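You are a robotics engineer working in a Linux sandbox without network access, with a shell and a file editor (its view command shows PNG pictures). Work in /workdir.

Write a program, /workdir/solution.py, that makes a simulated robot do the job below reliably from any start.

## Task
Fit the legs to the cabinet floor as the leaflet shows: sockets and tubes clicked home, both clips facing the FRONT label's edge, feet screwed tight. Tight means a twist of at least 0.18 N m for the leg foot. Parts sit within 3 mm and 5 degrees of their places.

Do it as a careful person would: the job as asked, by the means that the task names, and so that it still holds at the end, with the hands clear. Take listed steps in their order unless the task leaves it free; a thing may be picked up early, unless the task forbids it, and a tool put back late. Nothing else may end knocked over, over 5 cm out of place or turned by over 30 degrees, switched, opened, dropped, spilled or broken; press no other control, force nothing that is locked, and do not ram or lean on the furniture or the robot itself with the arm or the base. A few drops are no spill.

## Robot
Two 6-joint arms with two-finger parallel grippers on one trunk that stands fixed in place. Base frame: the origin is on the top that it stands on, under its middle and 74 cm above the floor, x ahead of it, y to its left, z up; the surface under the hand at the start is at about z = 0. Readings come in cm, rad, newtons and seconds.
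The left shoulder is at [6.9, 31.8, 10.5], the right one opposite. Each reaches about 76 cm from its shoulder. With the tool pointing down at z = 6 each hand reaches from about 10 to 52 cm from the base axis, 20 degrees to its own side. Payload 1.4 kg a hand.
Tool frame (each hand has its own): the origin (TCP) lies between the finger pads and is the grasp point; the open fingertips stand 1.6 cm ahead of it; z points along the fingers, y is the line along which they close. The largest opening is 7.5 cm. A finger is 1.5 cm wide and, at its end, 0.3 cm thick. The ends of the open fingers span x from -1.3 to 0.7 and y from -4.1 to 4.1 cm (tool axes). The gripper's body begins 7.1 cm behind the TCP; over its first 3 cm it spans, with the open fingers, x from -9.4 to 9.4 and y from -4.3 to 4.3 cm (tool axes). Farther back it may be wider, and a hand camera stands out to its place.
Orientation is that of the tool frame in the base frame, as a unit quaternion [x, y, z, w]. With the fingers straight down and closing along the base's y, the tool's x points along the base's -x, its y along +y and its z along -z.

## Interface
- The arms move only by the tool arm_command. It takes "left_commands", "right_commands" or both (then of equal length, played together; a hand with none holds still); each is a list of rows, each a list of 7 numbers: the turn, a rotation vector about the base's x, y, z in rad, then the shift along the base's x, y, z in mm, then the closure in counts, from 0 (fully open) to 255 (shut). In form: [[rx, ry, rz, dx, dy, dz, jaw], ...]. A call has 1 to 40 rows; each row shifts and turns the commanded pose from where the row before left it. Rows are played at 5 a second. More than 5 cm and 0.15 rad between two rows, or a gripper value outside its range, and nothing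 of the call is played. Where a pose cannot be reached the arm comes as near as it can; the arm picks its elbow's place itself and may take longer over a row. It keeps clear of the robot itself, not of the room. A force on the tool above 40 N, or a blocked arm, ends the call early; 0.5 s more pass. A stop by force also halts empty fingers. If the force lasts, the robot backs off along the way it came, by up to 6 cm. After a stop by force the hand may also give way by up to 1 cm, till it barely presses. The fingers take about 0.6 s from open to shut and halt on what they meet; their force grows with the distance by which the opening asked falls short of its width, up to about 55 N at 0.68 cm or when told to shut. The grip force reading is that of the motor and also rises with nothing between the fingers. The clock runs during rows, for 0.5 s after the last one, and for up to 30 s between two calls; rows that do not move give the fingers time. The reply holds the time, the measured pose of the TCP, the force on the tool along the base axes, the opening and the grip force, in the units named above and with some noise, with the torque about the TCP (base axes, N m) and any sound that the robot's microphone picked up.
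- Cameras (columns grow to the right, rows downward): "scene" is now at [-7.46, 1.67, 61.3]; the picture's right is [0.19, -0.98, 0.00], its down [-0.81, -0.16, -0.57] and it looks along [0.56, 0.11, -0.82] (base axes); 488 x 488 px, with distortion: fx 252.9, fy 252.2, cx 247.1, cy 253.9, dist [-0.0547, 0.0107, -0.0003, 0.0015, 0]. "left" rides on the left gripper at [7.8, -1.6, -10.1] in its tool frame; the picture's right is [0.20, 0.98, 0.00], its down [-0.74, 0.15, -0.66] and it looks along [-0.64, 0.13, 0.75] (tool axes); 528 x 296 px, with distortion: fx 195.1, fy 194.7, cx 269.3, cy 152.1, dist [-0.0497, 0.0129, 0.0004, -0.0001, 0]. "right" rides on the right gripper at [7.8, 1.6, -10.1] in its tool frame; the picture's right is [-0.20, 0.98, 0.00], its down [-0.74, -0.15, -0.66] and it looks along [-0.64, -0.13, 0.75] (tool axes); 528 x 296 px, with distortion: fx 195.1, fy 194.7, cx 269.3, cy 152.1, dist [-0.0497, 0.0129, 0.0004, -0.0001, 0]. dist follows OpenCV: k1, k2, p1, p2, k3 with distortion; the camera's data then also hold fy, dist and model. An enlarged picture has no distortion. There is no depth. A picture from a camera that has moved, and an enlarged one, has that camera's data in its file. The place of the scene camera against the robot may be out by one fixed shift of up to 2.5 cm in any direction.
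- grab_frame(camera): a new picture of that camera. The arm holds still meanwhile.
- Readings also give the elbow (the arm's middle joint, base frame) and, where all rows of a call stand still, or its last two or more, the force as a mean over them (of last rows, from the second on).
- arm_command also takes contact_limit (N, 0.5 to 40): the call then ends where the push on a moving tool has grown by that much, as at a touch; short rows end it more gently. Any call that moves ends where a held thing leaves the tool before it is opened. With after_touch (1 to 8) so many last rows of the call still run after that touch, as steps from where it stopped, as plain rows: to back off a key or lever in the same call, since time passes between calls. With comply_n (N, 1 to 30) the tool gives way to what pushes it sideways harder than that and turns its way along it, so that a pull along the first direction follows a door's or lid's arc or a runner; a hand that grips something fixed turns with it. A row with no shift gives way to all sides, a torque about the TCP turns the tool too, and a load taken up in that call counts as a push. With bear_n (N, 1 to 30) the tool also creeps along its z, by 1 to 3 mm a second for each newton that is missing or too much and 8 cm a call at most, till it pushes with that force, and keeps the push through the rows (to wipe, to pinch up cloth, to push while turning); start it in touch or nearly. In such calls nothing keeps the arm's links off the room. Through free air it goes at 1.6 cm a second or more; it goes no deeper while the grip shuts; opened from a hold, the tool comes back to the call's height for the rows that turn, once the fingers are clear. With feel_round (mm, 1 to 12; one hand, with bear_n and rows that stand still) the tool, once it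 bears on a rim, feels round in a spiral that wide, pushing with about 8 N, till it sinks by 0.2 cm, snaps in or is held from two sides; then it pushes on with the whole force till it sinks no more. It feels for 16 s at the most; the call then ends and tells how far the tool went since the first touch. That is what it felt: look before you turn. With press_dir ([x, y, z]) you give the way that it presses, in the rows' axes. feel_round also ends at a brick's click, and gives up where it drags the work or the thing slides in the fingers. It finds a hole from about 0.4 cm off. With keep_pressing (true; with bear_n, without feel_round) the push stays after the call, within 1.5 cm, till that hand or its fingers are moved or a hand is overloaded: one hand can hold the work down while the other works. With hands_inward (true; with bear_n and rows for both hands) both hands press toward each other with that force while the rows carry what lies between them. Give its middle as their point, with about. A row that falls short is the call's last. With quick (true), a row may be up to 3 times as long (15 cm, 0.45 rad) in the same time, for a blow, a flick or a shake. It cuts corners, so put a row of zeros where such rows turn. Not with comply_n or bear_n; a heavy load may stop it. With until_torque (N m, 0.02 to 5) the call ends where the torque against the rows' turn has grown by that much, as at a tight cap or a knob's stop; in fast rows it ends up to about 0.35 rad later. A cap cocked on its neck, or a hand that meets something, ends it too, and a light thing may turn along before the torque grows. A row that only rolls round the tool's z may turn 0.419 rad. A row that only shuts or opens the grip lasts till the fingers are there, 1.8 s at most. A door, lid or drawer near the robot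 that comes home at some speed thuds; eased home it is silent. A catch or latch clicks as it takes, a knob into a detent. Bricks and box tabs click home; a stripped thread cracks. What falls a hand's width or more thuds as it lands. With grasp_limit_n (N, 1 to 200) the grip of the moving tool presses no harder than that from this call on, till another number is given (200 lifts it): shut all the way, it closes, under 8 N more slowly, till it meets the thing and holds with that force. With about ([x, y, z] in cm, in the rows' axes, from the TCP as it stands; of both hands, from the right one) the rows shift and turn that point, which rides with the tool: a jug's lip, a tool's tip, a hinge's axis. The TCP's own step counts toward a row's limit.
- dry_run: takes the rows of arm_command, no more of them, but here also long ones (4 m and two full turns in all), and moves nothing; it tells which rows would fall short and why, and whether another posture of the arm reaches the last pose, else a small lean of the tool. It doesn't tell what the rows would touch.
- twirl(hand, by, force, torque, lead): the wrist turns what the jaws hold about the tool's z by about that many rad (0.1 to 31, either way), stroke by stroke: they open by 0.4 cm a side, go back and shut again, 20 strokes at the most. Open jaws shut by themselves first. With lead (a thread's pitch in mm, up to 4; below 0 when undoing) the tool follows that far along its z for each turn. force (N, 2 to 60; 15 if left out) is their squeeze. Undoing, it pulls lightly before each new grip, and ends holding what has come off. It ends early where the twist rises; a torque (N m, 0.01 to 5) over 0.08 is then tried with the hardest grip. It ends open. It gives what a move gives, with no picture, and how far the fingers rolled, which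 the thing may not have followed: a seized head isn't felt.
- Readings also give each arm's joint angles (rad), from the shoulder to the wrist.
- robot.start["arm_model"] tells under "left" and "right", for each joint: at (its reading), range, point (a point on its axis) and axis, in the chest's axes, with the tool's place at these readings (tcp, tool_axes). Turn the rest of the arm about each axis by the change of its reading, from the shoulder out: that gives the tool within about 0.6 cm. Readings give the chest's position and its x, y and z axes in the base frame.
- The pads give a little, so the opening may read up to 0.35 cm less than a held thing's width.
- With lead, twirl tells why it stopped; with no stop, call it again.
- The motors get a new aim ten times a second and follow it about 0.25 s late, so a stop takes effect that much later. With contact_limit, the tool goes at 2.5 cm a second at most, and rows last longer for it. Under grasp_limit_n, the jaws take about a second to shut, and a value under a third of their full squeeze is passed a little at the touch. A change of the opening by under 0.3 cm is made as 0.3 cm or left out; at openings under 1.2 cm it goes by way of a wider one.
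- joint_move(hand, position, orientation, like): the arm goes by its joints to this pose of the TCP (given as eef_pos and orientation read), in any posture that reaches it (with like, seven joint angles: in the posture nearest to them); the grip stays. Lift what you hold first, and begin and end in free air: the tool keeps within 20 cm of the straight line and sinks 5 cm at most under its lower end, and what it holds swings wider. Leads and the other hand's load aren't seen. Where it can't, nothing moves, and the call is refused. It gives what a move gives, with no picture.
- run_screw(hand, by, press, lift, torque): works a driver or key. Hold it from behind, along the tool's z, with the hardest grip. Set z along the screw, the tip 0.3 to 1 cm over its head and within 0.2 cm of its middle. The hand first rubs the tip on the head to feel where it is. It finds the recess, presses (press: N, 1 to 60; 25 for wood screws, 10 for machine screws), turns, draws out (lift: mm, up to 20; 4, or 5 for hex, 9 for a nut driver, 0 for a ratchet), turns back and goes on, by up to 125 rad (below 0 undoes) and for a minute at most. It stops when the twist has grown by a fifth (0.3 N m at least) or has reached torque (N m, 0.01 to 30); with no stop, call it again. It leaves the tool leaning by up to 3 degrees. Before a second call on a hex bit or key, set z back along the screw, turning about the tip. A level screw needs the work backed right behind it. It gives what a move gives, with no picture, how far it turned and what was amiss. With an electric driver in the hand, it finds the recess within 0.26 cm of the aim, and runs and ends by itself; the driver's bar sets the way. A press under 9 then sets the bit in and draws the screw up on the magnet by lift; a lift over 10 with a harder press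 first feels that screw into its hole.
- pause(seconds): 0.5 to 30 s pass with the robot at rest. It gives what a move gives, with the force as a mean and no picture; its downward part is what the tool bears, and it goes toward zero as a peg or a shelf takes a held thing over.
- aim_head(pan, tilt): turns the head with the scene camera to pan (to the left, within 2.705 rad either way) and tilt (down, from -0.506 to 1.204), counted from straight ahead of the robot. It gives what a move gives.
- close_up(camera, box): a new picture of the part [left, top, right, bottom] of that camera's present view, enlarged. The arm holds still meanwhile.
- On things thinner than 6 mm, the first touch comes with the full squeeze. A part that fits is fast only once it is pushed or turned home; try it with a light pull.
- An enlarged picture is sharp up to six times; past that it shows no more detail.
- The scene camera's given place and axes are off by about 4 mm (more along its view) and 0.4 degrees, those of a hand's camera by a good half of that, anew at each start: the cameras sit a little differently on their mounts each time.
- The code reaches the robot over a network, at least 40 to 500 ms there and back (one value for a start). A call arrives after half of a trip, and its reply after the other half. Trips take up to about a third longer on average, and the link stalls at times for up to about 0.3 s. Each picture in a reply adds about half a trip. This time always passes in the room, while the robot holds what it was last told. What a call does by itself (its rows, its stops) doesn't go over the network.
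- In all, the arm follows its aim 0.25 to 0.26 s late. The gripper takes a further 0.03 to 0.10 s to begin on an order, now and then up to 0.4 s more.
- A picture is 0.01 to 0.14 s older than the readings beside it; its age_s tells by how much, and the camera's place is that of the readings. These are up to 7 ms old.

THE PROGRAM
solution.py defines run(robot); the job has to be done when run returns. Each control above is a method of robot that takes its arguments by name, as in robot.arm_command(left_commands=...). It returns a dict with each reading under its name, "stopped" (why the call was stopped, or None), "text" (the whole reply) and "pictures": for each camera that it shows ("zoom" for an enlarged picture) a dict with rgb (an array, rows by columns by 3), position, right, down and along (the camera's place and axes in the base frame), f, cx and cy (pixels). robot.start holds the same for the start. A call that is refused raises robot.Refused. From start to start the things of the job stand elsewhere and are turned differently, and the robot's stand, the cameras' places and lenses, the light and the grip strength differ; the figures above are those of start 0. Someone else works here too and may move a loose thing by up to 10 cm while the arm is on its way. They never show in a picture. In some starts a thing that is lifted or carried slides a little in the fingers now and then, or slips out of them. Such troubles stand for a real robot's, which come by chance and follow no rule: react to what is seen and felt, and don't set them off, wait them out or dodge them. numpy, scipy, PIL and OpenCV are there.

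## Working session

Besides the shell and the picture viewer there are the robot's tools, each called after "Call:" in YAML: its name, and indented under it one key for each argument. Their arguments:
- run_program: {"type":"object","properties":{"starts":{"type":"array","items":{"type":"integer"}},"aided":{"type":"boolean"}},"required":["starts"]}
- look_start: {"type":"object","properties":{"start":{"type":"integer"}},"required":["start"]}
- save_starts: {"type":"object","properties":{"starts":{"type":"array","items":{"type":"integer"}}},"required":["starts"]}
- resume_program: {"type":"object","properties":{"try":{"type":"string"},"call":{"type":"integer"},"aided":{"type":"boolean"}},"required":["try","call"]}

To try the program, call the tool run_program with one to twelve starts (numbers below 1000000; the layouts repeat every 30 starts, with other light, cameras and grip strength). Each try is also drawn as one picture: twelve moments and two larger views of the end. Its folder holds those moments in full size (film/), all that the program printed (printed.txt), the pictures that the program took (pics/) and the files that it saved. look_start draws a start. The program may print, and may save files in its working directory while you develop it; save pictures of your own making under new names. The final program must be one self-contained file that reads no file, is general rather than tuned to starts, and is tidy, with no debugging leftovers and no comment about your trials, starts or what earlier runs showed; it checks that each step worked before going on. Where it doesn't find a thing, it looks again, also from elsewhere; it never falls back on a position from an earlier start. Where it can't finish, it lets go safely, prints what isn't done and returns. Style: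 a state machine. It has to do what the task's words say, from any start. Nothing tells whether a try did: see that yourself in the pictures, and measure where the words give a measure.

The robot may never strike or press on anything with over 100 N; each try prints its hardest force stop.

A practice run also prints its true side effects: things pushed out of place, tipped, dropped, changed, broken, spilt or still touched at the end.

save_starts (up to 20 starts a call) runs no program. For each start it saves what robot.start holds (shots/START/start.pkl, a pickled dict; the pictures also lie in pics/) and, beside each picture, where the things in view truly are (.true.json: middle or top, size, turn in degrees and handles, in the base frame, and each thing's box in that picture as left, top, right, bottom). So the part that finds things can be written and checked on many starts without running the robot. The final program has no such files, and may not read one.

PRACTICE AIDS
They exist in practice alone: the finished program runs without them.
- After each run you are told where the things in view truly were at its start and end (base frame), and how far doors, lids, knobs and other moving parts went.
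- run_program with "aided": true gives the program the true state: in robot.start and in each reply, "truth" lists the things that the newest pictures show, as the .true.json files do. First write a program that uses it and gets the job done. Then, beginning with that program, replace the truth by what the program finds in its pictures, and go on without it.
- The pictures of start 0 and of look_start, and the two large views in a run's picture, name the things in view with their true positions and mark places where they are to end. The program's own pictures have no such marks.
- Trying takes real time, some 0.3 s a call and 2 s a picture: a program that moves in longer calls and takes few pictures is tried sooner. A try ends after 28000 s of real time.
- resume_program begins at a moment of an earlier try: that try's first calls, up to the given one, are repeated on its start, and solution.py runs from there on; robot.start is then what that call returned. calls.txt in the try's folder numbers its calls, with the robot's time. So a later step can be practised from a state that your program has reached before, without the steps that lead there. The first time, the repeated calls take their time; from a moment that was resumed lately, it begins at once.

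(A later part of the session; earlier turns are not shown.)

```bash
cd /workdir; cat src/a_head.py src/b_kin.py src/c_view.py
```

```text
"""Fits four legs (socket, tube, clip, foot) to a cabinet floor. Lengths are in cm, angles in rad."""
import math
from functools import cache, cached_property
from typing import NamedTuple

import cv2
import numpy as np
from scipy import ndimage
from scipy.optimize import least_squares, linear_sum_assignment
from scipy.spatial import ConvexHull
from scipy.spatial.transform import Rotation

AHEAD, LEFT, UP = np.eye(3)
HANDS = ("left", "right")


def unit(v):
    v = np.asarray(v, float)
    return v / np.maximum(np.linalg.norm(v, axis=-1, keepdims=True), 1e-12)


def turn(rotvec):
    return Rotation.from_rotvec(rotvec).as_matrix()


def turn_about(axis, angle):
    return turn(np.multiply.outer(angle, axis))


def rotvec(matrix):
    return Rotation.from_matrix(matrix).as_rotvec()


def wrap(angle):
    return (angle + np.pi) % (2 * np.pi) - np.pi


def turn_between(a, b):
    """The shortest rotation that takes direction a to direction b."""
    a, b = unit(a), unit(b)
    axis = np.cross(a, b)
    sine = np.linalg.norm(axis)
    if sine < 1e-9:
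        return np.eye(3) if a @ b > 0 else turn(np.pi * unit(np.cross(a, [0.6, 0.8, 0.1])))
    return turn(axis / sine * math.atan2(sine, a @ b))


def angle_between(a, b):
    return math.acos(float(np.clip(unit(a) @ unit(b), -1, 1)))


class Pose:
    """A rigid placement, or a row of them: rotation R and position p."""

    def __init__(self, R=None, p=None):
        self.R = np.eye(3) if R is None else np.array(R, float)
        self.p = np.zeros(3) if p is None else np.array(p, float)
        if self.R.ndim > self.p.ndim + 1:
            self.p = np.tile(self.p, (len(self.R), 1))
        elif self.R.ndim < self.p.ndim + 1:
            self.R = np.tile(self.R, (len(self.p), 1, 1))

    def __getitem__(self, index):
        return Pose(self.R[index], self.p[index])

    def __matmul__(self, other):
        return Pose(self.R @ other.R, (self.R @ other.p[..., None])[..., 0] + self.p)

    def __call__(self, points):
        return np.asarray(points, float) @ self.R.swapaxes(-1, -2) + (self.p if self.p.ndim == 1 else self.p[:, None])

    def inv(self):
        back = self.R.swapaxes(-1, -2)
        return Pose(back, -(back @ self.p[..., None])[..., 0])

    def shifted(self, shift):
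        return Pose(self.R, self.p + shift)

    def turned(self, R, about):
        return Pose(R, about) @ self.shifted(-about)

    def toward(self, other, share):
        return Pose(turn(share * rotvec(other.R @ self.R.T)) @ self.R, self.p + share * (other.p - self.p))

    @property
    def axis(self):
        return self.R[..., 2]

    @property
    def yaw(self):
        return math.atan2(self.R[1, 0] - self.R[0, 1], self.R[0, 0] + self.R[1, 1])


def upright(p, yaw=0.0):
    return Pose(turn_about(UP, yaw), p)


def small_motion(state):
    return Pose(turn(state[3:]), state[:3])


def grid(*axes):
    return np.stack(np.meshgrid(*axes, indexing="ij"), -1).reshape(-1, len(axes))


class Trouble(Exception):
    """A step did not go as planned."""


# ---------------------------------------------------------------- arm geometry

SHOULDER_OUT, UPPER_ARM, WRIST_LINK = 2.0, 26.4, 7.4
FOREARM = np.array([24.5, 6.0])
TCP_FROM_WRIST = np.array([4.4, 0.0, 16.625])
TOOL_AT_ZERO = np.array([[0.0, 0, 1], [0, 1, 0], [-1, 0, 0]])


class Kinematics:
    """One arm. Its six angles are counted as on the right arm, with the wrist's yaw from its middle."""

    def __init__(self, model, chest):
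        joints = [0, 1, 3, 4, 5, 6]
        side = np.sign(model["axis"][0][2])
        self.sign = np.array([side, 1, 1, 1, side, side])
        self.zero = np.array([0, 0, 0, 0, np.pi / 2, 0])
        ends = (np.array(model["range"])[joints] - self.zero[:, None]) * self.sign[:, None]
        self.low, self.high = ends.min(1), ends.max(1)
        self.base = np.array([model["point"][0][0], model["point"][0][1], model["point"][1][2] + chest[2]])

    def from_reading(self, angles):
        return (np.array(angles)[[0, 1, 3, 4, 5, 6]] - self.zero) * self.sign

    def to_reading(self, q):
        return np.insert(q * self.sign + self.zero, 2, 0.0).tolist()

    def chain(self, q):
        """Points on the joints' axes, the axes, and the tool's pose; takes one set of angles or a row of them."""
        q = np.asarray(q).T
        swing = turn_about(UP, q[0])
        upper = swing @ turn_about(LEFT, q[1])
        fore = upper @ turn_about(LEFT, q[2] - np.pi / 2)
        link = fore @ turn_about(LEFT, q[3])
        tool = link @ turn_about(UP, -q[4]) @ turn_about(AHEAD, q[5]) @ TOOL_AT_ZERO
        shoulder = self.base + swing[..., 0] * SHOULDER_OUT
        elbow = shoulder + upper[..., 2] * UPPER_ARM
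        knuckle = elbow + fore @ [FOREARM[0], 0, FOREARM[1]]
        wrist = knuckle + link[..., 0] * WRIST_LINK
        points = np.stack([self.base + 0 * wrist, shoulder, elbow, knuckle, wrist, wrist], -2)
        axes = np.stack([swing[..., 2], *[swing[..., 1]] * 3, -link[..., 2], tool[..., 2]], -2)
        return points, axes, Pose(tool, wrist + tool @ TCP_FROM_WRIST)

    def forward(self, q):
        return self.chain(q)[2]

    def jacobian(self, q):
        points, axes, tool = self.chain(q)
        return np.vstack([np.cross(axes, tool.p - points).T, axes.T])

    def inverse(self, R, p, offsets=0.0):
        """Joint angles and the room left to the nearest limit (below 0: out of reach); takes arrays of poses."""
        wrist = p - R @ TCP_FROM_WRIST - self.base
        swing = np.arctan2(wrist[..., 1], wrist[..., 0])
        out = np.stack([np.cos(swing), np.sin(swing), 0 * swing], -1)
        side = np.stack([-np.sin(swing), np.cos(swing), 0 * swing], -1)
        along = R[..., 2]
        pitch = np.arctan2(-along[..., 2], (along * out).sum(-1))
        yaw = -np.arcsin(np.clip((along * side).sum(-1), -1, 1))
        link_up = out * np.sin(pitch)[..., None] + UP * np.cos(pitch)[..., None]
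        roll = np.arctan2((R[..., 1] * link_up).sum(-1), -(R[..., 0] * link_up).sum(-1))
        r = np.hypot(wrist[..., 0], wrist[..., 1]) - SHOULDER_OUT - WRIST_LINK * np.cos(pitch)
        h = wrist[..., 2] + WRIST_LINK * np.sin(pitch)
        span, fore = np.hypot(r, h), np.linalg.norm(FOREARM)
        bend = np.arccos(np.clip((span ** 2 - UPPER_ARM ** 2 - fore ** 2) / (2 * UPPER_ARM * fore), -1, 1))
        shoulder = np.arctan2(r, h) - np.arctan2(fore * np.sin(bend), UPPER_ARM + fore * np.cos(bend))
        elbow = bend + math.atan2(FOREARM[1], FOREARM[0])
        q = np.stack([swing, shoulder, elbow, pitch + np.pi / 2 - shoulder - elbow, yaw, roll], -1)
        room = np.minimum(q - offsets - self.low, self.high - q + offsets).min(-1)
        return q, np.minimum(room, np.minimum(0.5 * (bend - 0.3), 0.1 * (r + WRIST_LINK * np.cos(pitch) - 6.0)))


# ---------------------------------------------------------------- pictures

CLEAR_EDGE = 2.5


class View:
    """A picture with its camera. The camera's frame has x to the right, y down and z along the view."""

    def __init__(self, picture):
        self.rgb = np.asarray(picture["rgb"])
        self.size = np.array(self.rgb.shape[1::-1])
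        u, _, vt = np.linalg.svd(np.array([picture[k] for k in ("right", "down", "along")], float).T)
        self.told = Pose(u @ vt, picture["position"])
        self.pose = self.told
        self.focal = np.array([picture["f"], picture.get("fy", picture["f"])], float)
        self.centre = np.array([picture["cx"], picture["cy"]], float)
        self.dist = np.array(picture.get("dist", np.zeros(5)), float)

    def distort(self, xy):
        k1, k2, p1, p2, k3 = self.dist
        x, y = xy[..., 0], xy[..., 1]
        rr = np.minimum(x * x + y * y, 4.0)
        gain = 1 + rr * (k1 + rr * (k2 + rr * k3))
        return np.stack([x * gain + 2 * p1 * x * y + p2 * (rr + 2 * x * x),
                         y * gain + p1 * (rr + 2 * y * y) + 2 * p2 * x * y], -1)

    def pixels(self, local):
        """Pixels of points that are given in the camera's frame."""
        return self.distort(local[..., :2] / np.maximum(local[..., 2:], 0.1)) * self.focal + self.centre

    def project(self, points):
        return self.pixels(self.pose.inv()(points))

    def rays(self, pixels):
        seen = (np.asarray(pixels, float) - self.centre) / self.focal
        xy = seen
        for _ in range(8 if self.dist.any() else 0):
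            xy = xy + seen - self.distort(xy)
        return unit(np.concatenate([xy, np.ones_like(xy[..., :1])], -1)) @ self.pose.R.T

    def on_level(self, pixels, height):
        rays = self.rays(pixels)
        return self.pose.p + rays * ((height - self.pose.p[2]) / np.minimum(rays[..., 2:], -1e-3))

    def holds(self, pixels, margin=0.0):
        return ((pixels >= margin) & (pixels <= self.size - 1 - margin)).all(-1)

    def scale_at(self, point):
        """Pixels per cm at that point."""
        return self.focal[0] / max(self.pose.inv()(point)[2], 1.0)

    @cached_property
    def tones(self):
        """The picture, smoothed, with the dark tones spread."""
        return cv2.GaussianBlur(255 * (self.rgb.astype(np.float32) / 255) ** 0.7, (0, 0), 0.8)

    @cached_property
    def colours(self):
        """For each pixel its warmth (red against blue), its greenness and its brightness."""
        red, green, blue = np.moveaxis(cv2.GaussianBlur(self.rgb.astype(np.float32), (0, 0), 1.2) + 8, 2, 0)
        return np.dstack([np.log(red / blue), np.log(green * green / red / blue), (red + green + blue) / 3])

    @cached_property
    def wood(self):
        """The colours of the table's top in this picture."""
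        colours = self.colours[::3, ::3].reshape(-1, 3)
        wooden = (colours[:, 0] > 0.38) & (colours[:, 0] < 0.72) & (colours[:, 2] > 50)
        return np.median(colours[wooden], 0) if wooden.mean() > 0.03 else np.array([0.55, 0.12, 110.0])

    @cached_property
    def edge_field(self):
        """For each pixel, how clear its edge is (0 to 1) times the cosine and sine of twice the edge's direction."""
        gx, gy = (cv2.Sobel(self.tones, cv2.CV_32F, *d, scale=1 / 8) for d in ((1, 0), (0, 1)))
        field = np.dstack([(gx * gx - gy * gy).mean(2), 2 * (gx * gy).mean(2)])
        energy = np.linalg.norm(field, axis=2, keepdims=True)
        return field / (energy + CLEAR_EDGE ** 2)

    def sample(self, image, pixels):
        flat = np.asarray(pixels, np.float32).reshape(len(pixels), -1, 2)
        values = cv2.remap(image, flat, None, cv2.INTER_LINEAR, borderMode=cv2.BORDER_REPLICATE)
        return values.reshape(np.shape(pixels)[:-1] + image.shape[2:])

    def edges_near(self, pixels, normals, reach):
        """For each pixel, the offset along its normal to the likeliest edge, and how clear that is (0 to 1)."""
        steps = np.arange(-math.ceil(reach) - 1.5, math.ceil(reach) + 1.6, 0.5)
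        along = normals[:, ::-1] * [1, -1]
        line = pixels[:, None] + steps[None, :, None] * normals[:, None]
        profile = sum(self.sample(self.tones, line + side * along[:, None]) for side in (-1.5, 0, 1.5)) / 3
        slope = np.sqrt(((profile[:, 2:] - profile[:, :-2]) ** 2).mean(2))
        before, here, after, steps = slope[:, :-2], slope[:, 1:-1], slope[:, 2:], steps[2:-2]
        clear = np.where((here >= before) & (here > after), here ** 2 / (here ** 2 + CLEAR_EDGE ** 2), 0)
        best = np.argmax(clear * here ** 0.25 * np.exp(-(1.4 * steps / reach) ** 2), 1)
        a, b, c, clear = (v[np.arange(len(best)), best] for v in (before, here, after, clear))
        return steps[best] + 0.25 * np.clip((c - a) / np.maximum(2 * b - a - c, 1e-6), -1, 1), clear
```

```bash
cd /workdir; cat src/d_shape.py src/e_parts.py
```

```text
# ---------------------------------------------------------------- shapes

def box_corners(low, high):
    return np.array([[x, y, z] for x in (low[0], high[0]) for y in (low[1], high[1]) for z in (low[2], high[2])], float)


def box_lines(low, high):
    c = box_corners(low, high)
    return [(c[i], c[i + k]) for k in (1, 2, 4) for i in range(8) if not i & k]


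def flat_lines(low, high, z):
    c = [(low[0], low[1], z), (high[0], low[1], z), (high[0], high[1], z), (low[0], high[1], z)]
    return [(c[i - 1], c[i]) for i in range(4)]


class Shape:
    """A solid: a profile of (radius, height) points turned round z, counter-clockwise, plus convex blocks.
    Its drawn edges are the profile's rims and outlines, and the given lines and circles."""

    def __init__(self, profile=(), blocks=(), lines=(), circles=()):
        self.profile = np.array(profile, float).reshape(-1, 2)
        self.blocks = [np.array(b, float) for b in blocks]
        self.planes = [np.unique(ConvexHull(b).equations.round(6), axis=0) for b in self.blocks]
        self.lines = np.array(lines, float).reshape(-1, 2, 3)
        self.circles = list(circles)
        self.start, self.end = self.profile, np.roll(self.profile, -1, 0)
        self.normal = unit((self.end - self.start)[:, ::-1] * [1, -1])
        ring = np.linspace(0, 2 * np.pi, 16, endpoint=False)
        rims = [np.c_[r * np.cos(ring), r * np.sin(ring), z + 0 * ring] for r, z in self.profile]
        self.corners = np.vstack(rims + self.blocks + [self.lines.reshape(-1, 3)])
        self.middle = (self.corners.min(0) + self.corners.max(0)) / 2
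        self.radius = np.linalg.norm(self.corners - self.middle, axis=1).max()

    def gap(self, points):
        """How far points lie outside the solid, its bores counted as filled."""
        gap, across = np.full(len(points), np.inf), np.hypot(points[:, 0], points[:, 1])
        for (r0, z0), (r1, z1) in zip(self.start, self.end):
            if z1 > z0:
                out, over = across - max(r0, r1), np.abs(points[:, 2] - (z0 + z1) / 2) - (z1 - z0) / 2
                gap = np.minimum(gap, np.hypot(np.maximum(out, 0), np.maximum(over, 0)) + np.minimum(np.maximum(out, over), 0))
        for planes in self.planes:
            gap = np.minimum(gap, (points @ planes[:, :3].T + planes[:, 3]).max(1))
        return gap

    def hit(self, eye, rays):
        """How far each unit ray from the eye goes till it meets the solid (inf where it misses)."""
        reach = np.full(len(rays), np.inf)
        to_middle = self.middle - eye
        near = to_middle @ to_middle - np.maximum(rays @ to_middle, 0) ** 2 < self.radius ** 2
        rays, found = rays[near], reach[near]
        with np.errstate(divide="ignore", invalid="ignore"):
            flat_a, flat_b, flat_c = (rays[:, :2] ** 2).sum(1), rays[:, :2] @ eye[:2], eye[:2] @ eye[:2]
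            for (r0, z0), (r1, z1) in zip(self.start, self.end):
                if z0 == z1:
                    t = (z0 - eye[2]) / rays[:, 2]
                    rr = flat_c + t * (2 * flat_b + t * flat_a)
                    found = np.where((t > 0) & (t < found) & ((rr - r0 * r0) * (rr - r1 * r1) <= 0), t, found)
                elif r0 + r1 > 0:
                    slope = (r1 - r0) / (z1 - z0)
                    at_eye, rate = r0 + slope * (eye[2] - z0), slope * rays[:, 2]
                    a, b = flat_a - rate ** 2, flat_b - at_eye * rate
                    root = np.sqrt(b * b - a * (flat_c - at_eye ** 2))
                    for t in ((-b - root) / a, (-b + root) / a):
                        z = eye[2] + t * rays[:, 2]
                        found = np.where((t > 0) & (t < found) & ((z - z0) * (z - z1) <= 0), t, found)
            for planes in self.planes:
                rate = rays @ planes[:, :3].T
                t = -(planes[:, :3] @ eye + planes[:, 3]) / rate
                enter, leave = np.where(rate < 0, t, 0).max(1), np.where(rate >= 0, t, np.inf).min(1)
                found = np.where((enter < leave) & (enter < found), enter, found)
        reach[near] = found
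        return reach

    def edges(self, eye, spacing):
        """Points on the edges that can be seen from the eye, and the edges' directions there."""
        points, directions, lifted = [], [], []

        def add_line(a, b, outward):
            count = max(1, round(np.linalg.norm(b - a) / spacing))
            points.append(a + (np.arange(count)[:, None] + 0.5) / count * (b - a))
            directions.append(np.tile(unit(b - a), (count, 1)))
            lifted.append(points[-1] + 0.02 * outward)

        def add_circle(centre, r, outward):
            angle = np.linspace(0, 2 * np.pi, max(12, round(2 * np.pi * r / spacing)), endpoint=False)
            radial = np.c_[np.cos(angle), np.sin(angle), 0 * angle]
            points.append(centre + r * radial)
            directions.append(radial[:, [1, 0, 2]] * [-1, 1, 0])
            lifted.append(points[-1] + 0.02 * (outward[0] * radial + outward[1] * UP))

        for i, ((r0, z0), (r1, z1)) in enumerate(zip(self.start, self.end)):
            if r0 > 0:
                add_circle(UP * z0, r0, unit(self.normal[i] + self.normal[i - 1]))
            if r0 == r1 and z1 > z0 and np.hypot(*eye[:2]) > r0:
                for side in (-1, 1):
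                    angle = math.atan2(eye[1], eye[0]) + side * math.acos(r0 / np.hypot(*eye[:2]))
                    radial = np.array([math.cos(angle), math.sin(angle), 0])
                    add_line(r0 * radial + UP * z0, r0 * radial + UP * z1, radial)
        for a, b in self.lines:
            add_line(a, b, np.zeros(3))
        for centre, r in self.circles:
            add_circle(np.array(centre), r, (0, 1))
        points, directions, lifted = np.vstack(points), np.vstack(directions), np.vstack(lifted) - eye
        seen = self.hit(eye, unit(lifted)) > np.linalg.norm(lifted, axis=1) - 0.03
        return points[seen], directions[seen]


class Body:
    """A shape at a pose."""

    def __init__(self, shape, pose):
        self.shape, self.pose = shape, pose

    def moved(self, motion):
        return Body(self.shape, motion @ self.pose)

    def hit(self, eye, rays):
        return self.shape.hit(self.pose.inv()(eye), rays @ self.pose.R)

    @property
    def middle(self):
        return self.pose(self.shape.middle)

    @property
    def corners(self):
        return self.pose(self.shape.corners)

    def gap(self, points):
        return self.shape.gap(self.pose.inv()(points))

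    def silhouette(self, view, step=2):
        """The pixels of the view that the body covers."""
        covered = np.zeros(view.size[::-1], bool)
        local = view.pose.inv()(self.corners)
        if (local[:, 2] < 1).all():
            return covered
        box = np.array([[0, 0], view.size]) if (local[:, 2] < 1).any() else view.pixels(local)
        (left, top), (right, bottom) = (np.clip(c, 0, view.size).astype(int) for c in (box.min(0) - 2, box.max(0) + 3))
        rows, columns = np.arange(top, bottom, step), np.arange(left, right, step)
        if len(rows) and len(columns):
            met = np.isfinite(self.hit(view.pose.p, view.rays(grid(rows, columns)[:, ::-1] + (step - 1) / 2)))
            met = met.reshape(len(rows), -1).repeat(step, 0).repeat(step, 1)
            covered[top:bottom, left:right] = met[:bottom - top, :right - left]
        return covered


def rod(a, b, radius):
    length = np.linalg.norm(b - a)
    return Body(Shape([(0, 0), (radius, 0), (radius, length), (0, length)]), Pose(turn_between(UP, b - a), a))


def unhidden(eye, points, screens, slack=0.1):
    """Which points none of the screening bodies hides from the eye."""
    distance = np.linalg.norm(points - eye, axis=1)
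    rays, seen = (points - eye) / distance[:, None], np.ones(len(points), bool)
    for screen in screens:
        seen &= screen.hit(eye, rays) > distance - slack
    return seen


def seen_edges(view, bodies, screens=(), gap=5.0):
    """The bodies' edge points that the view shows, about so many pixels apart, and their directions."""
    eye, points, directions = view.pose.p, [], []
    for body in bodies:
        spacing = max(gap / view.scale_at(body.middle), body.shape.radius / 60)
        p, d = body.shape.edges(body.pose.inv()(eye), min(spacing, 0.8))
        p, d = body.pose(p), d @ body.pose.R.T
        local = view.pose.inv()(p)
        keep = (local[:, 2] > 2) & view.holds(view.pixels(local), 3) & (np.abs((unit(local) * (d @ view.pose.R)).sum(1)) < 0.97)
        keep[keep] = unhidden(eye, p[keep], [b for b in list(bodies) + list(screens) if b is not body])
        points.append(p[keep])
        directions.append(d[keep])
    return np.vstack(points), np.vstack(directions)


def edge_pixels(view, points, directions):
    pixels = view.project(points)
    along = unit(view.project(points + 0.01 * directions) - pixels)
    return pixels, along[:, ::-1] * [1, -1]


def shift_scores(view, pixels, normals, reach, blur=1.2):
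    """How well edges at these pixels match the picture's for each shift of up to reach pixels each way."""
    reach = int(reach)
    low, high = np.floor(pixels.min(0)).astype(int), np.ceil(pixels.max(0)).astype(int) + 1
    stencil = np.zeros((*(high - low)[::-1], 2), np.float32)
    at = np.round(pixels).astype(int) - low
    np.add.at(stencil, (at[:, 1], at[:, 0]), np.c_[normals[:, 0] ** 2 - normals[:, 1] ** 2, 2 * normals.prod(1)])
    field = np.pad(view.edge_field, ((reach + 1,) * 2, (reach + 1,) * 2, (0, 0)))
    field = field[low[1] + 1:high[1] + 2 * reach + 1, low[0] + 1:high[0] + 2 * reach + 1]
    return cv2.GaussianBlur(cv2.matchTemplate(field, stencil, cv2.TM_CCORR), (0, 0), blur) / len(pixels)


class Fit:
    """Moves a rigid group of bodies till its edges lie on the pictures' edges.
    The motion is counted about and along the axes of frame; slack gives its expected size (3 shifts, 3 turns)."""

    def __init__(self, views, bodies, frame, slack, screens=()):
        self.views, self.bodies, self.frame, self.screens = views, bodies, frame, list(screens)
        self.slack = np.maximum(np.array(slack, float), 1e-5)
        self.state, self.spread = np.zeros(6), np.diag(self.slack ** 2)
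        self.match, self.count = 0.0, 0

    def motion_of(self, state):
        return self.frame @ Pose(turn(state[3:]), state[:3]) @ self.frame.inv()

    @property
    def motion(self):
        return self.motion_of(self.state)

    def edges(self, view):
        motion = self.motion
        points, directions = seen_edges(view, [b.moved(motion) for b in self.bodies], self.screens)
        return motion.inv()(points), directions @ motion.R

    def linear(self, view, points, directions):
        """The edge points' pixels and normals, and how the pixels move with the state."""
        motion = self.motion
        pixels, normals = edge_pixels(view, motion(points), directions @ motion.R.T)
        rates = [(view.project(self.motion_of(self.state + 1e-4 * step)(points)) - pixels) / 1e-4 for step in np.eye(6)]
        return pixels, normals, np.stack(rates, -1)

    def solve(self, rates, offsets, weights):
        stiffness = (rates.T * weights) @ rates + np.diag(self.slack ** -2.0)
        self.spread = np.linalg.inv(stiffness)
        return self.spread @ ((rates.T * weights) @ offsets - self.state / self.slack ** 2)

    def starts(self, view, reach, count):
        """States in which the edges, shifted as a whole by up to reach pixels, match best, with their scores."""
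        points, directions = self.edges(view)
        if len(points) < 12:
            return []
        pixels, normals, rates = self.linear(view, points, directions)
        scores = shift_scores(view, pixels, normals, reach)
        rows, columns = np.nonzero(scores == ndimage.maximum_filter(scores, 7))
        rates, found = rates.reshape(-1, 6), []
        gain = np.linalg.solve(rates.T @ rates / len(points) + np.diag(self.slack ** -2.0), rates.T / len(points))
        for k in np.argsort(-scores[rows, columns])[:count]:
            shift = np.array([columns[k], rows[k]]) - int(reach)
            found.append((scores[rows[k], columns[k]], self.state + gain @ np.tile(shift, len(points))))
        return found

    def refine(self, reaches=(8, 5, 3, 2)):
        for reach in reaches:
            edges = [(view, *self.edges(view)) for view in self.views]
            edges = [e for e in edges if len(e[1])]
            self.match, self.count = 0.0, sum(len(e[1]) for e in edges)
            if self.count < 12:
                break
            for _ in range(2):
                rates, offsets, clear = [], [], []
                for view, points, directions in edges:
                    pixels, normals, rate = self.linear(view, points, directions)
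                    offset, clarity = view.edges_near(pixels, normals, reach)
                    rates.append(np.einsum("nik,ni->nk", rate, normals))
                    offsets.append(offset)
                    clear.append(clarity)
                rates, offsets, clear = np.vstack(rates), np.concatenate(offsets), np.concatenate(clear)
                step = np.zeros(6)
                for width in (0.6 * reach, 0.35 * reach, 0.3 * reach):
                    weights = clear / (1 + ((offsets - rates @ step) / width) ** 2) ** 2
                    step = self.solve(rates, offsets, weights / (0.5 + 0.5 * reach) ** 2)
                self.state = self.state + step
                self.match = float(np.mean(clear * np.exp(-0.5 * (offsets - rates @ step) ** 2)))
        return self

    def search(self, reach, guesses=(np.zeros(6),), count=3, reaches=(8, 5, 3, 2)):
        """Refines the best few starts near the guessed states and keeps the one that ends best."""
        starts, ends = [], []
        for guess in guesses:
            self.state = np.array(guess, float)
            starts += self.starts(self.views[0], reach, count)
        for _, state in sorted(starts, key=lambda s: -s[0])[:count]:
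            self.state = state
            self.refine(reaches)
            ends.append((self.match - 0.002 * ((self.state / self.slack) ** 2).sum(), self.state, self.spread, self.match, self.count))
        if ends:
            self.state, self.spread, self.match, self.count = max(ends, key=lambda e: e[0])[1:]
        return self


# ---------------------------------------------------------------- the things of the job

BOARD_TOP = 2.0
HOLES = np.array([[8.0, 14.5, 0], [-7.5, 14.5, 0], [8.0, -14.5, 0], [-7.5, -14.5, 0]])
FRONT_LABEL = ((-12.3, -5.5), (-9.3, 5.5))
BOARD = Shape(blocks=[box_corners((-13, -20, -1.8), (13, 20, 0))],
              lines=box_lines((-13, -20, -1.8), (13, 20, 0)) + flat_lines((0, -5), (4, 5), 0.03) + flat_lines(*FRONT_LABEL, 0.03),
              circles=[(hole, 1.77) for hole in HOLES])
BOARD_PRINT = Shape(blocks=[box_corners((-14.3, -21.3, -2), (14.3, 21.3, -1.7)), box_corners((-0.3, -5.3, 0), (4.3, 5.3, 0.05)),
                            box_corners((-12.6, -5.8, 0), (-9, 5.8, 0.05))])

HOLDER_TOP, HOLDER_HOLE_FLOOR = 2.2, 1.0
HOLDER_HOLES = grid([-4.5, 4.5], [-4.5, 4.5], [0.0])
HOLDER = Shape(blocks=[box_corners((-7, -7, -HOLDER_TOP), (7, 7, 0))], lines=flat_lines((-7, -7), (7, 7), 0),
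               circles=[(hole, 1.36) for hole in HOLDER_HOLES])

SHEET = Pose(turn(LEFT * (0.5 - np.pi / 2)), UP * 0.2)
LEAFLET = Shape(blocks=[np.vstack([SHEET(grid([0, 30.1], [-21, 21], [0])), grid([0, 19.3], [-21, 21], [0])])],
                lines=SHEET(np.array(flat_lines((0, -21), (30.1, 21), 0.02) + flat_lines((2.05, -19.4), (10.95, -5.7), 0.02))))

PLATE, NECK = ((3.3, -2.6, 0), (3.7, 2.6, 1.8)), ((2.1, -0.7, 0.3), (3.3, 0.7, 1.5))


class Grip(NamedTuple):
    """Where a part can be taken: at a height on its axis, or aside of it across a flat face; ahead: nearer the fingertips."""
    height: float
    width: float
    cost: float = 0.0
    aside: float = 0.0
    ahead: float = 0.0


class Kind:
    """A kind of part. Its frame stands on its axis at its lower end.
    tone: its brightness against the table's.
    rests: the turns, in degrees, that bring it into its other resting postures.
    home: its height over the board when fitted. depth: how far it goes in. loose: how much of that is left to push or screw."""

    def __init__(self, name, shape, legs, tone, grips, rests, home, depth, loose):
        self.name, self.shape, self.legs, self.tone, self.grips = name, shape, legs, tone, grips
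        self.home, self.depth, self.loose, self.round = home, depth, loose, not shape.blocks
        self.postures = [self.resting(turn(np.radians(rest))) for rest in [(0, 0, 0), *rests]]

    def resting(self, R):
        middle = R @ (UP * self.shape.middle[2])
        return Pose(R, [-middle[0], -middle[1], -(self.shape.corners @ R[2]).min()])

    def has_yaw(self, pose):
        return not self.round or abs(pose.axis[2]) < 0.99


SOCKET = Kind("socket", Shape([(0, 0), (1.5, 0), (1.7, 0.2), (1.7, 0.9), (2.9, 0.9), (2.9, 1.2), (2.15, 1.2), (2.15, 3.7),
                               (1.93, 3.7), (1.75, 3.52), (1.75, 1.2), (0, 1.2)]),
              legs=(0, 1, 2, 3), tone=(0.15, 0.62), grips=(Grip(3.15, 4.3), Grip(1.05, 5.8, 1.5)), rests=((0, 106.7, 0), (0, 180, 0)),
              home=-0.9, depth=0.9, loose=0.25)
TUBE = Kind("tube", Shape([(0, 0), (1.5, 0), (1.7, 0.2), (1.7, 4.0), (2.1, 4.0), (2.1, 4.4), (1.7, 4.4), (1.7, 8.65),
                           (1.55, 8.8), (1.36, 8.8), (1.22, 8.65), (1.22, 3.0), (0, 3.0)]),
            legs=(0, 1, 2, 3), tone=(0.45, 1.25), grips=(Grip(6.5, 3.4), Grip(6.5, 3.4, 0.5, ahead=0.7), Grip(2.0, 3.4, 0.8), Grip(2.0, 3.4, 1.2, ahead=0.7)), rests=((0, 84, 0), (0, 180, 0)),
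            home=0.35, depth=2.45, loose=0.25)
CLIP = Kind("clip", Shape([(1.9, 0), (2.19, 0), (2.19, 1.8), (1.9, 1.8), (1.75, 1.65), (1.75, 0.15)],
                          [box_corners(*PLATE), box_corners(*NECK)], box_lines(*PLATE) + box_lines(*NECK)[8:]),
            legs=(1, 3), tone=(0.7, 2.6), grips=(Grip(2.0, 4.38), Grip(0.9, 4.38, 1.5), Grip(2.0, 5.89, 0.1, aside=0.755), Grip(0.9, 5.89, 1.5, aside=0.755)),
            rests=((0, 90, 0), (89.9, 5.3, -5.3)),
            home=4.75, depth=4.4, loose=0.0)
FOOT = Kind("foot", Shape([(0, 0), (0.88, 0), (1.19, 0.31), (1.19, 2.6), (1.65, 2.6), (1.65, 3.1), (2.6, 3.1), (2.6, 4.5),
                           (2.5, 4.6), (2.0, 4.6), (2.0, 4.45), (0, 4.45)]),
            legs=(0, 1, 2, 3), tone=(0.25, 0.85), grips=(Grip(3.9, 5.2), Grip(2.7, 5.2, 1.5)), rests=((0, 63.2, 0), (0, 180, 0)),
            home=6.55, depth=2.6, loose=0.9)
KINDS = (SOCKET, TUBE, CLIP, FOOT)


class Part(Body):
    """A part that is not fitted yet, and how well it matched the picture that showed it."""

    def __init__(self, kind, pose, score=0.0):
        super().__init__(kind.shape, pose)
        self.kind, self.score = kind, score


class Seat:
    """The place of one part on one leg. Its state is "empty", "loose" or "fast"."""

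    def __init__(self, kind, leg):
        self.kind, self.leg, self.state, self.yaw = kind, leg, "empty", 0.0
        self.home = upright(HOLES[leg] + UP * kind.home, np.pi)

    @property
    def pose(self):
        """Where its part is or is to be put, in the board's frame."""
        return self.home @ upright(UP * self.kind.loose * (self.state != "fast"), self.yaw * (self.state == "loose"))

    def __str__(self):
        x, y = HOLES[self.leg, :2]
        return f"the {'front' if x < 0 else 'back'} {'left' if y > 0 else 'right'} {self.kind.name}"


class World:
    """What is known to be on the table."""

    def __init__(self):
        self.board = self.leaflet = self.holder = None
        self.parts = []
        self.seats = [Seat(kind, leg) for kind in KINDS for leg in kind.legs]

    def assembly(self, without=None):
        """The board with all that sits in its seats."""
        filled = [seat for seat in self.seats if seat.state != "empty" and seat is not without]
        return [Body(BOARD, self.board)] + [Body(seat.kind.shape, self.board @ seat.pose) for seat in filled]

    def furniture(self):
        return [Body(shape, pose) for shape, pose in ((LEAFLET, self.leaflet), (HOLDER, self.holder)) if pose]

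    def bodies(self, without=None):
        return self.assembly(without) + self.furniture() + [part for part in self.parts if part is not without]

    def missing(self, kind):
        """How many parts of a kind are still needed and have not been seen."""
        needed = sum(seat.kind is kind and seat.state == "empty" for seat in self.seats)
        return needed - sum(part.kind is kind for part in self.parts)

    def level(self, point):
        """The height of what a part would rest on at that place."""
        if (np.abs(self.board.inv()(point)[:2]) < (13, 20)).all():
            return BOARD_TOP
        if self.holder and (np.abs(self.holder.inv()(point)[:2]) < 7).all():
            in_hole = np.linalg.norm((self.holder(HOLDER_HOLES) - point)[:, :2], axis=1).min() < 1.6
            return HOLDER_HOLE_FLOOR if in_hole else HOLDER_TOP
        return 0.0


# ---------------------------------------------------------------- the robot's own shape

FINGER = np.array([[0.75, 0, 1.65], [0.75, 0.35, 1.65], [-0.3, 0, 1.5], [-0.3, 0.35, 1.5], [-5.5, 0, -4], [-5.5, 2.6, -5.5],
                   [0.75, 2.7, -4.6], [0.75, 2.7, -7.2], [0.75, 0, -7.2], [-5.5, 0, -7.2]])
ARM_PLATE = Shape(blocks=[box_corners((-4.2, -10.5, -10.5), (4.2, 10.5, -10))])
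POLE = [rod(np.zeros(3), UP * 3, 6.0), rod(UP * 2, np.array([-21.0, 0, 52]), 3.0)]
HEAD = rod(np.array([-13.0, 0, 50]), np.array([-13.0, 0, 72]), 13.0)


def gripper_shape(width, margin=0.0):
    grown = FINGER + margin * np.sign(FINGER - [0, 0.2, 0])
    fingers = [(grown + [0, width / 2, 0]) * [1, side, 1] for side in (-1, 1)]
    return Shape(blocks=fingers + [box_corners((-9.4, -4.3, -11), (0.8 + margin, 4.3, -6.2 + margin))])


PARKED_HAND = Shape(blocks=[box_corners((-10, -7, -14), (11, 7, 2))])


def arm_base(kin):
    return [Body(ARM_PLATE, upright(kin.base)), rod(kin.base * [1, 1, 0], kin.base + UP * 3, 4.8)]


def arm_links(kin, q):
    (_, shoulder, elbow, knuckle, wrist, _), _, tool = kin.chain(q)
    return [rod(shoulder, elbow, 4.3), rod(elbow - unit(knuckle - elbow) * 4, knuckle, 5.5), rod(knuckle, wrist, 4.5),
            rod(wrist - tool.axis * 3, wrist + tool.axis * 10, 5.0)]
```

```bash
cd /workdir; cat src/f_arm.py src/g_calib.py
```

```text
# ---------------------------------------------------------------- driving the arms

JOINT_STIFFNESS = np.array([80.0, 80, 80, 10, 10, 10])
JOINT_DRAG = np.array([5, 19, 15, 14, 11, 13]) * 1e-3
STOWED_ANGLES = np.array([0, -1.2, 1.3, 0.4, 0, 0])
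FULL_OPENING, FULL_GRIP = 7.5, 200


class Link:
    """The robot, with its newest readings and the sounds that it has heard."""

    def __init__(self, robot):
        self.robot, self.readings, self.sounds = robot, dict(robot.start), []

    def call(self, control, **arguments):
        try:
            reply = getattr(self.robot, control)(**arguments)
        except self.robot.Refused as refusal:
            raise Trouble(f"{control} was refused: {refusal}") from refusal
        self.readings.update(reply)
        self.sounds += [line for line in reply["text"].splitlines() if line.startswith("heard")]
        return reply

    def picture(self, camera, box=None):
        if box is None:
            return View(self.call("grab_frame", camera=camera)["pictures"][camera])
        return View(self.call("close_up", camera=camera, box=[float(b) for b in box])["pictures"]["zoom"])

    def heard_snap(self):
        return any("snap" in sound or "click" in sound for sound in self.sounds)


def eased(count):
    """Shares of a way for so many rows, slow at both ends."""
    speed = np.minimum(np.minimum(np.arange(count) + 0.7, np.arange(count)[::-1] + 0.5), 2.5)
    return np.cumsum(speed) / speed.sum()


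class Arm:
    """One arm with soft, sticky joints. Its angles and poses are the true ones: the readings plus learnt offsets."""

    def __init__(self, link, side):
        self.link, self.side = link, side
        start = link.robot.start
        self.kin = Kinematics(start["arm_model"][side], start["chest position"])
        self.rest_angles = np.array([0.9 * np.sign(self.kin.base[1]), -0.4, 1.6, 1.25, 0, 0])
        self.offsets, self.mount, self.mount_error = np.zeros(6), Pose(), Pose()
        self.drag = np.array([-JOINT_DRAG, JOINT_DRAG])
        self.jaw = 255 * max(0.0, 1 - self.width / FULL_OPENING)
        self.aim = None

    def read(self, name):
        return self.link.readings[f"{self.side}_{name}"]

    @property
    def motor_angles(self):
        return self.kin.from_reading(self.read("joint angles"))

    @property
    def angles(self):
        return self.motor_angles + self.offsets

    @property
    def pose(self):
        return self.kin.forward(self.angles)

    @property
    def width(self):
        return self.read("width")

    def is_near(self, q):
        return np.abs(self.angles - q).max() < 0.2

    def solve(self, R, p):
        """Joint angles for poses, and the room that the motors have left to their limits."""
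        return self.kin.inverse(R, p, self.offsets)

    def angles_for(self, pose, lean=0.08):
        """Joint angles for a pose; the tool leans outward by up to so much where it does not reach otherwise."""
        across = np.cross(unit((pose.p - self.kin.base) * [1, 1, 0]), UP)
        leans = np.linspace(0, lean, 17)
        q, room = self.solve(turn_about(across, leans) @ pose.R, np.tile(pose.p, (len(leans), 1)))
        if room.max() < -0.02:
            raise Trouble(f"the {self.side} hand cannot reach {pose.p.round(1)}")
        return q[np.argmax(room >= min(0.01, room.max()))]

    def move_joints(self, q):
        pose = self.kin.forward(q)
        reply = self.link.call("joint_move", hand=self.side, position=pose.p.tolist(), like=self.kin.to_reading(q),
                               orientation=Rotation.from_matrix(pose.R).as_quat().tolist())
        self.aim = None if reply["stopped"] else q
        return reply

    def known_aim(self):
        """The motor angles that the arm is told to hold. After a stop they are set anew, to where it is."""
        if self.aim is None:
            here = np.clip(self.motor_angles, self.kin.low + 0.005, self.kin.high - 0.005)
            self.move_joints(here)
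            self.aim = here
        return self.aim

    def play(self, aims, jaws=None, **options):
        """Sends motor angles, one set for each row, and returns the last reply."""
        rows, last = [], self.kin.forward(self.known_aim())
        for aim, jaw in zip(aims, [self.jaw] * len(aims) if jaws is None else jaws):
            self.aim, self.jaw = np.clip(aim, self.kin.low + 0.002, self.kin.high - 0.002), jaw
            pose = self.kin.forward(self.aim)
            step = np.r_[rotvec(pose.R @ last.R.T), 10 * (pose.p - last.p)]
            pieces = max(1, math.ceil(max(np.linalg.norm(step[:3]) / 0.147, np.linalg.norm(step[3:]) / 49)))
            rows += [[*(step / pieces).tolist(), float(round(jaw))]] * pieces
            last = pose
        for first in range(0, len(rows), 40):
            reply = self.link.call("arm_command", **{f"{self.side}_commands": rows[first:first + 40]}, **options)
            if reply["stopped"]:
                self.aim = None
                break
        return reply

    def aims_along(self, path):
        """Motor aims that lead each joint by its drag, so that the arm truly follows the path."""
        lead, aims = np.clip(self.known_aim() - self.motor_angles, *self.drag), []
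        for step, q in zip(np.diff(np.vstack([self.angles, path]), axis=0), path):
            lead = np.clip(lead + 14 * step, *self.drag)
            aims.append(q - self.offsets + lead)
        return aims

    def follow(self, path, opening=None):
        """Takes the arm along a path of joint angles through free air."""
        before, aims = self.angles, self.aims_along(path)
        if opening is not None:
            self.jaw = jaw_for(opening)
        reply = self.play(aims + aims[-1:])
        if reply["stopped"]:
            raise Trouble(f"the {self.side} arm was stopped: {reply['stopped']}")
        ending = np.vstack([before, path])[-4:]
        self.learn_drag(ending[-1] - ending[0], before)

    def learn_drag(self, last_way, before):
        lag = self.aim - self.motor_angles
        for joint in np.nonzero((np.abs(last_way) > 0.004) & (np.abs(self.angles - before) > 0.003))[0]:
            side, usual = int(last_way[joint] > 0), JOINT_DRAG[joint] * np.sign(last_way[joint])
            seen = np.clip(lag[joint], usual - JOINT_DRAG[joint] * 0.7, usual + JOINT_DRAG[joint] * 0.7)
            self.drag[side, joint] += 0.25 * (seen - self.drag[side, joint])

    def straight_path(self, *goals, step=2.0):
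        """Joint angles, one set for each row, along straight lines from the tool's pose through the goals."""
        path = []
        for start, goal in zip([self.pose, *goals], goals):
            length = max(np.linalg.norm(goal.p - start.p) / step, np.linalg.norm(rotvec(goal.R @ start.R.T)) / 0.12)
            path += [self.angles_for(start.toward(goal, share), 0.25) for share in eased(math.ceil(length + 1.2))]
        return path

    def go_straight(self, *goals, step=2.0):
        self.follow(self.straight_path(*goals, step=step))

    def rows_through(self, corners, step=4.2):
        """Joint angles, one set for each row, along straight joint moves from corner to corner."""
        fine = np.vstack([np.linspace(a, b, 8, endpoint=False) for a, b in zip(corners, corners[1:])] + [corners[-1]])
        tools = self.kin.forward(fine)
        turns = np.linalg.norm(rotvec(tools.R[1:] @ tools.R[:-1].swapaxes(1, 2)), axis=1)
        rows = np.r_[0, np.cumsum(np.maximum(np.linalg.norm(np.diff(tools.p, axis=0), axis=1) / step, turns / 0.135) + 1e-6)]
        at = eased(math.ceil(rows[-1] + 2.2)) * rows[-1]
        return np.array([np.interp(at, rows, joint) for joint in fine.T]).T

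    def settle(self, goal, within, tries=4):
        """Nudges the sticky joints till the tool is at the goal, and returns how far off it is."""
        target = self.angles_for(goal)
        for _ in range(tries):
            if np.linalg.norm(goal.p - self.pose.p) < within and np.abs(target - self.angles).max() < 0.02:
                break
            self.follow([self.angles + self.nudge(target - self.angles)])
        return np.linalg.norm(goal.p - self.pose.p)

    def nudge(self, error):
        """The joint steps that mend an error, with as few of the joints moved as will do."""
        weighted = self.kin.jacobian(self.angles) * np.array([1, 1, 1, 6, 6, 6])[:, None]
        free = np.abs(error) > 0.002
        if not free.any():
            return error
        step = np.zeros(6)
        step[free] = np.linalg.lstsq(weighted[:, free], weighted @ error, rcond=None)[0]
        return step

    def strain(self, push, twist=0.0):
        """How far the aims must lie beyond the joints to push down (N) and to twist clockwise (N m)."""
        return -self.kin.jacobian(self.angles)[[2, 5]].T @ [push / 100, twist] / JOINT_STIFFNESS

    def bear(self, path, push, **options):
        """Follows a path in touch with something, pushing down on it."""
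        strain = self.strain(push)
        aims = [aim + strain for aim in self.aims_along(path)]
        return self.play(aims + aims[-1:], **options)

    def exert(self, q, push, twist=0.0):
        aim = q - self.offsets + self.strain(push, twist)
        return self.play([(self.known_aim() + aim) / 2, aim, aim])

    def set_opening(self, width, rows=1, **options):
        return self.play([self.known_aim()] * rows, np.linspace(self.jaw, jaw_for(width), rows + 1)[1:], **options)

    def grip(self, width, force=FULL_GRIP):
        self.set_opening(0, grasp_limit_n=force)
        if not self.holds(width):
            raise Trouble(f"the {self.side} hand closed to {self.width} cm, not to {width} cm")

    def holds(self, width):
        return self.jaw > 250 and abs(self.width - width + 0.05) < 0.45


def jaw_for(opening):
    return 255 * float(np.clip(1 - opening / FULL_OPENING, 0, 1))

# ---------------------------------------------------------------- calibration

BOARD_SLACK = [5.0, 5.0, 0.1]
HEAD_SLACK = [1.2, 1.2, 1.2, 0, 0, 0, 0.3, 0.3, 0.5, 0.006, 0.006, 0.006]
ARM_SLACK = [0.011, 0.011, 0.011, 0.032, 0.032, 0.032, 0.25, 0.25, 0.3, 0.006, 0.006, 0.006]
SIGHTING_NOISE = np.array([0.06, 0.06, 0.06, 0.003, 0.003, 0.003])


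class Calibration:
    """Finds the joints' offsets, the cameras' true places and the board's place from sightings of the board."""

    def __init__(self, eyes, board_guess):
        self.eyes, self.sightings = eyes, []
        self.guess = np.r_[board_guess.p[:2], board_guess.yaw]
        self.slack = np.array(BOARD_SLACK + HEAD_SLACK + ARM_SLACK * 2)
        self.state = np.zeros(len(self.slack))

    def unpack(self, state):
        values = state * self.slack
        x, y, yaw = self.guess + values[:3]
        return upright([x, y, BOARD_TOP], yaw), dict(zip(("scene", *HANDS), values[3:].reshape(3, 2, 6)))

    @property
    def board(self):
        return self.unpack(self.state)[0]

    def add(self, camera, view, screens=()):
        """Takes in a picture, if it shows the board clearly."""
        view, arm = self.eyes.placed(camera, view), self.eyes.arms.get(camera)
        fit = Fit([view], [Body(BOARD, self.board)], view.pose, [1, 1, 1, 0.08, 0.08, 0.08], screens)
        fit.search(40, [[0, 0, 0, 0, 0, roll] for roll in np.arange(-0.12, 0.121, 0.03)], count=4)
        if fit.match < 0.65 or fit.count < 60:
            return False
        weights = np.linalg.cholesky(np.linalg.inv(fit.spread + np.diag(SIGHTING_NOISE ** 2))).T
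        self.sightings.append((camera, arm.motor_angles if arm else view.told, view.pose.inv() @ fit.motion @ self.board, weights))
        self.solve()
        return True

    def residuals(self, state):
        (board, errors), terms = self.unpack(state), [state]
        for camera, told, board_in_camera, weights in self.sightings:
            (offsets, mount_error), arm = errors[camera], self.eyes.arms.get(camera)
            carrier = arm.kin.forward(told + offsets) @ arm.mount if arm else told.shifted(offsets[:3])
            error = board_in_camera @ board.inv() @ carrier @ small_motion(mount_error)
            term = weights @ np.r_[error.p, rotvec(error.R)]
            terms.append(term / (1 + term @ term / 30) ** 0.25)
        return np.concatenate(terms)

    def solve(self):
        self.state = least_squares(self.residuals, self.state, ftol=1e-3).x
        for camera, (offsets, mount_error) in self.unpack(self.state)[1].items():
            if camera == "scene":
                self.eyes.head_shift, self.eyes.head_error = offsets[:3], small_motion(mount_error)
            else:
                self.eyes.arms[camera].offsets, self.eyes.arms[camera].mount_error = offsets, small_motion(mount_error)
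```

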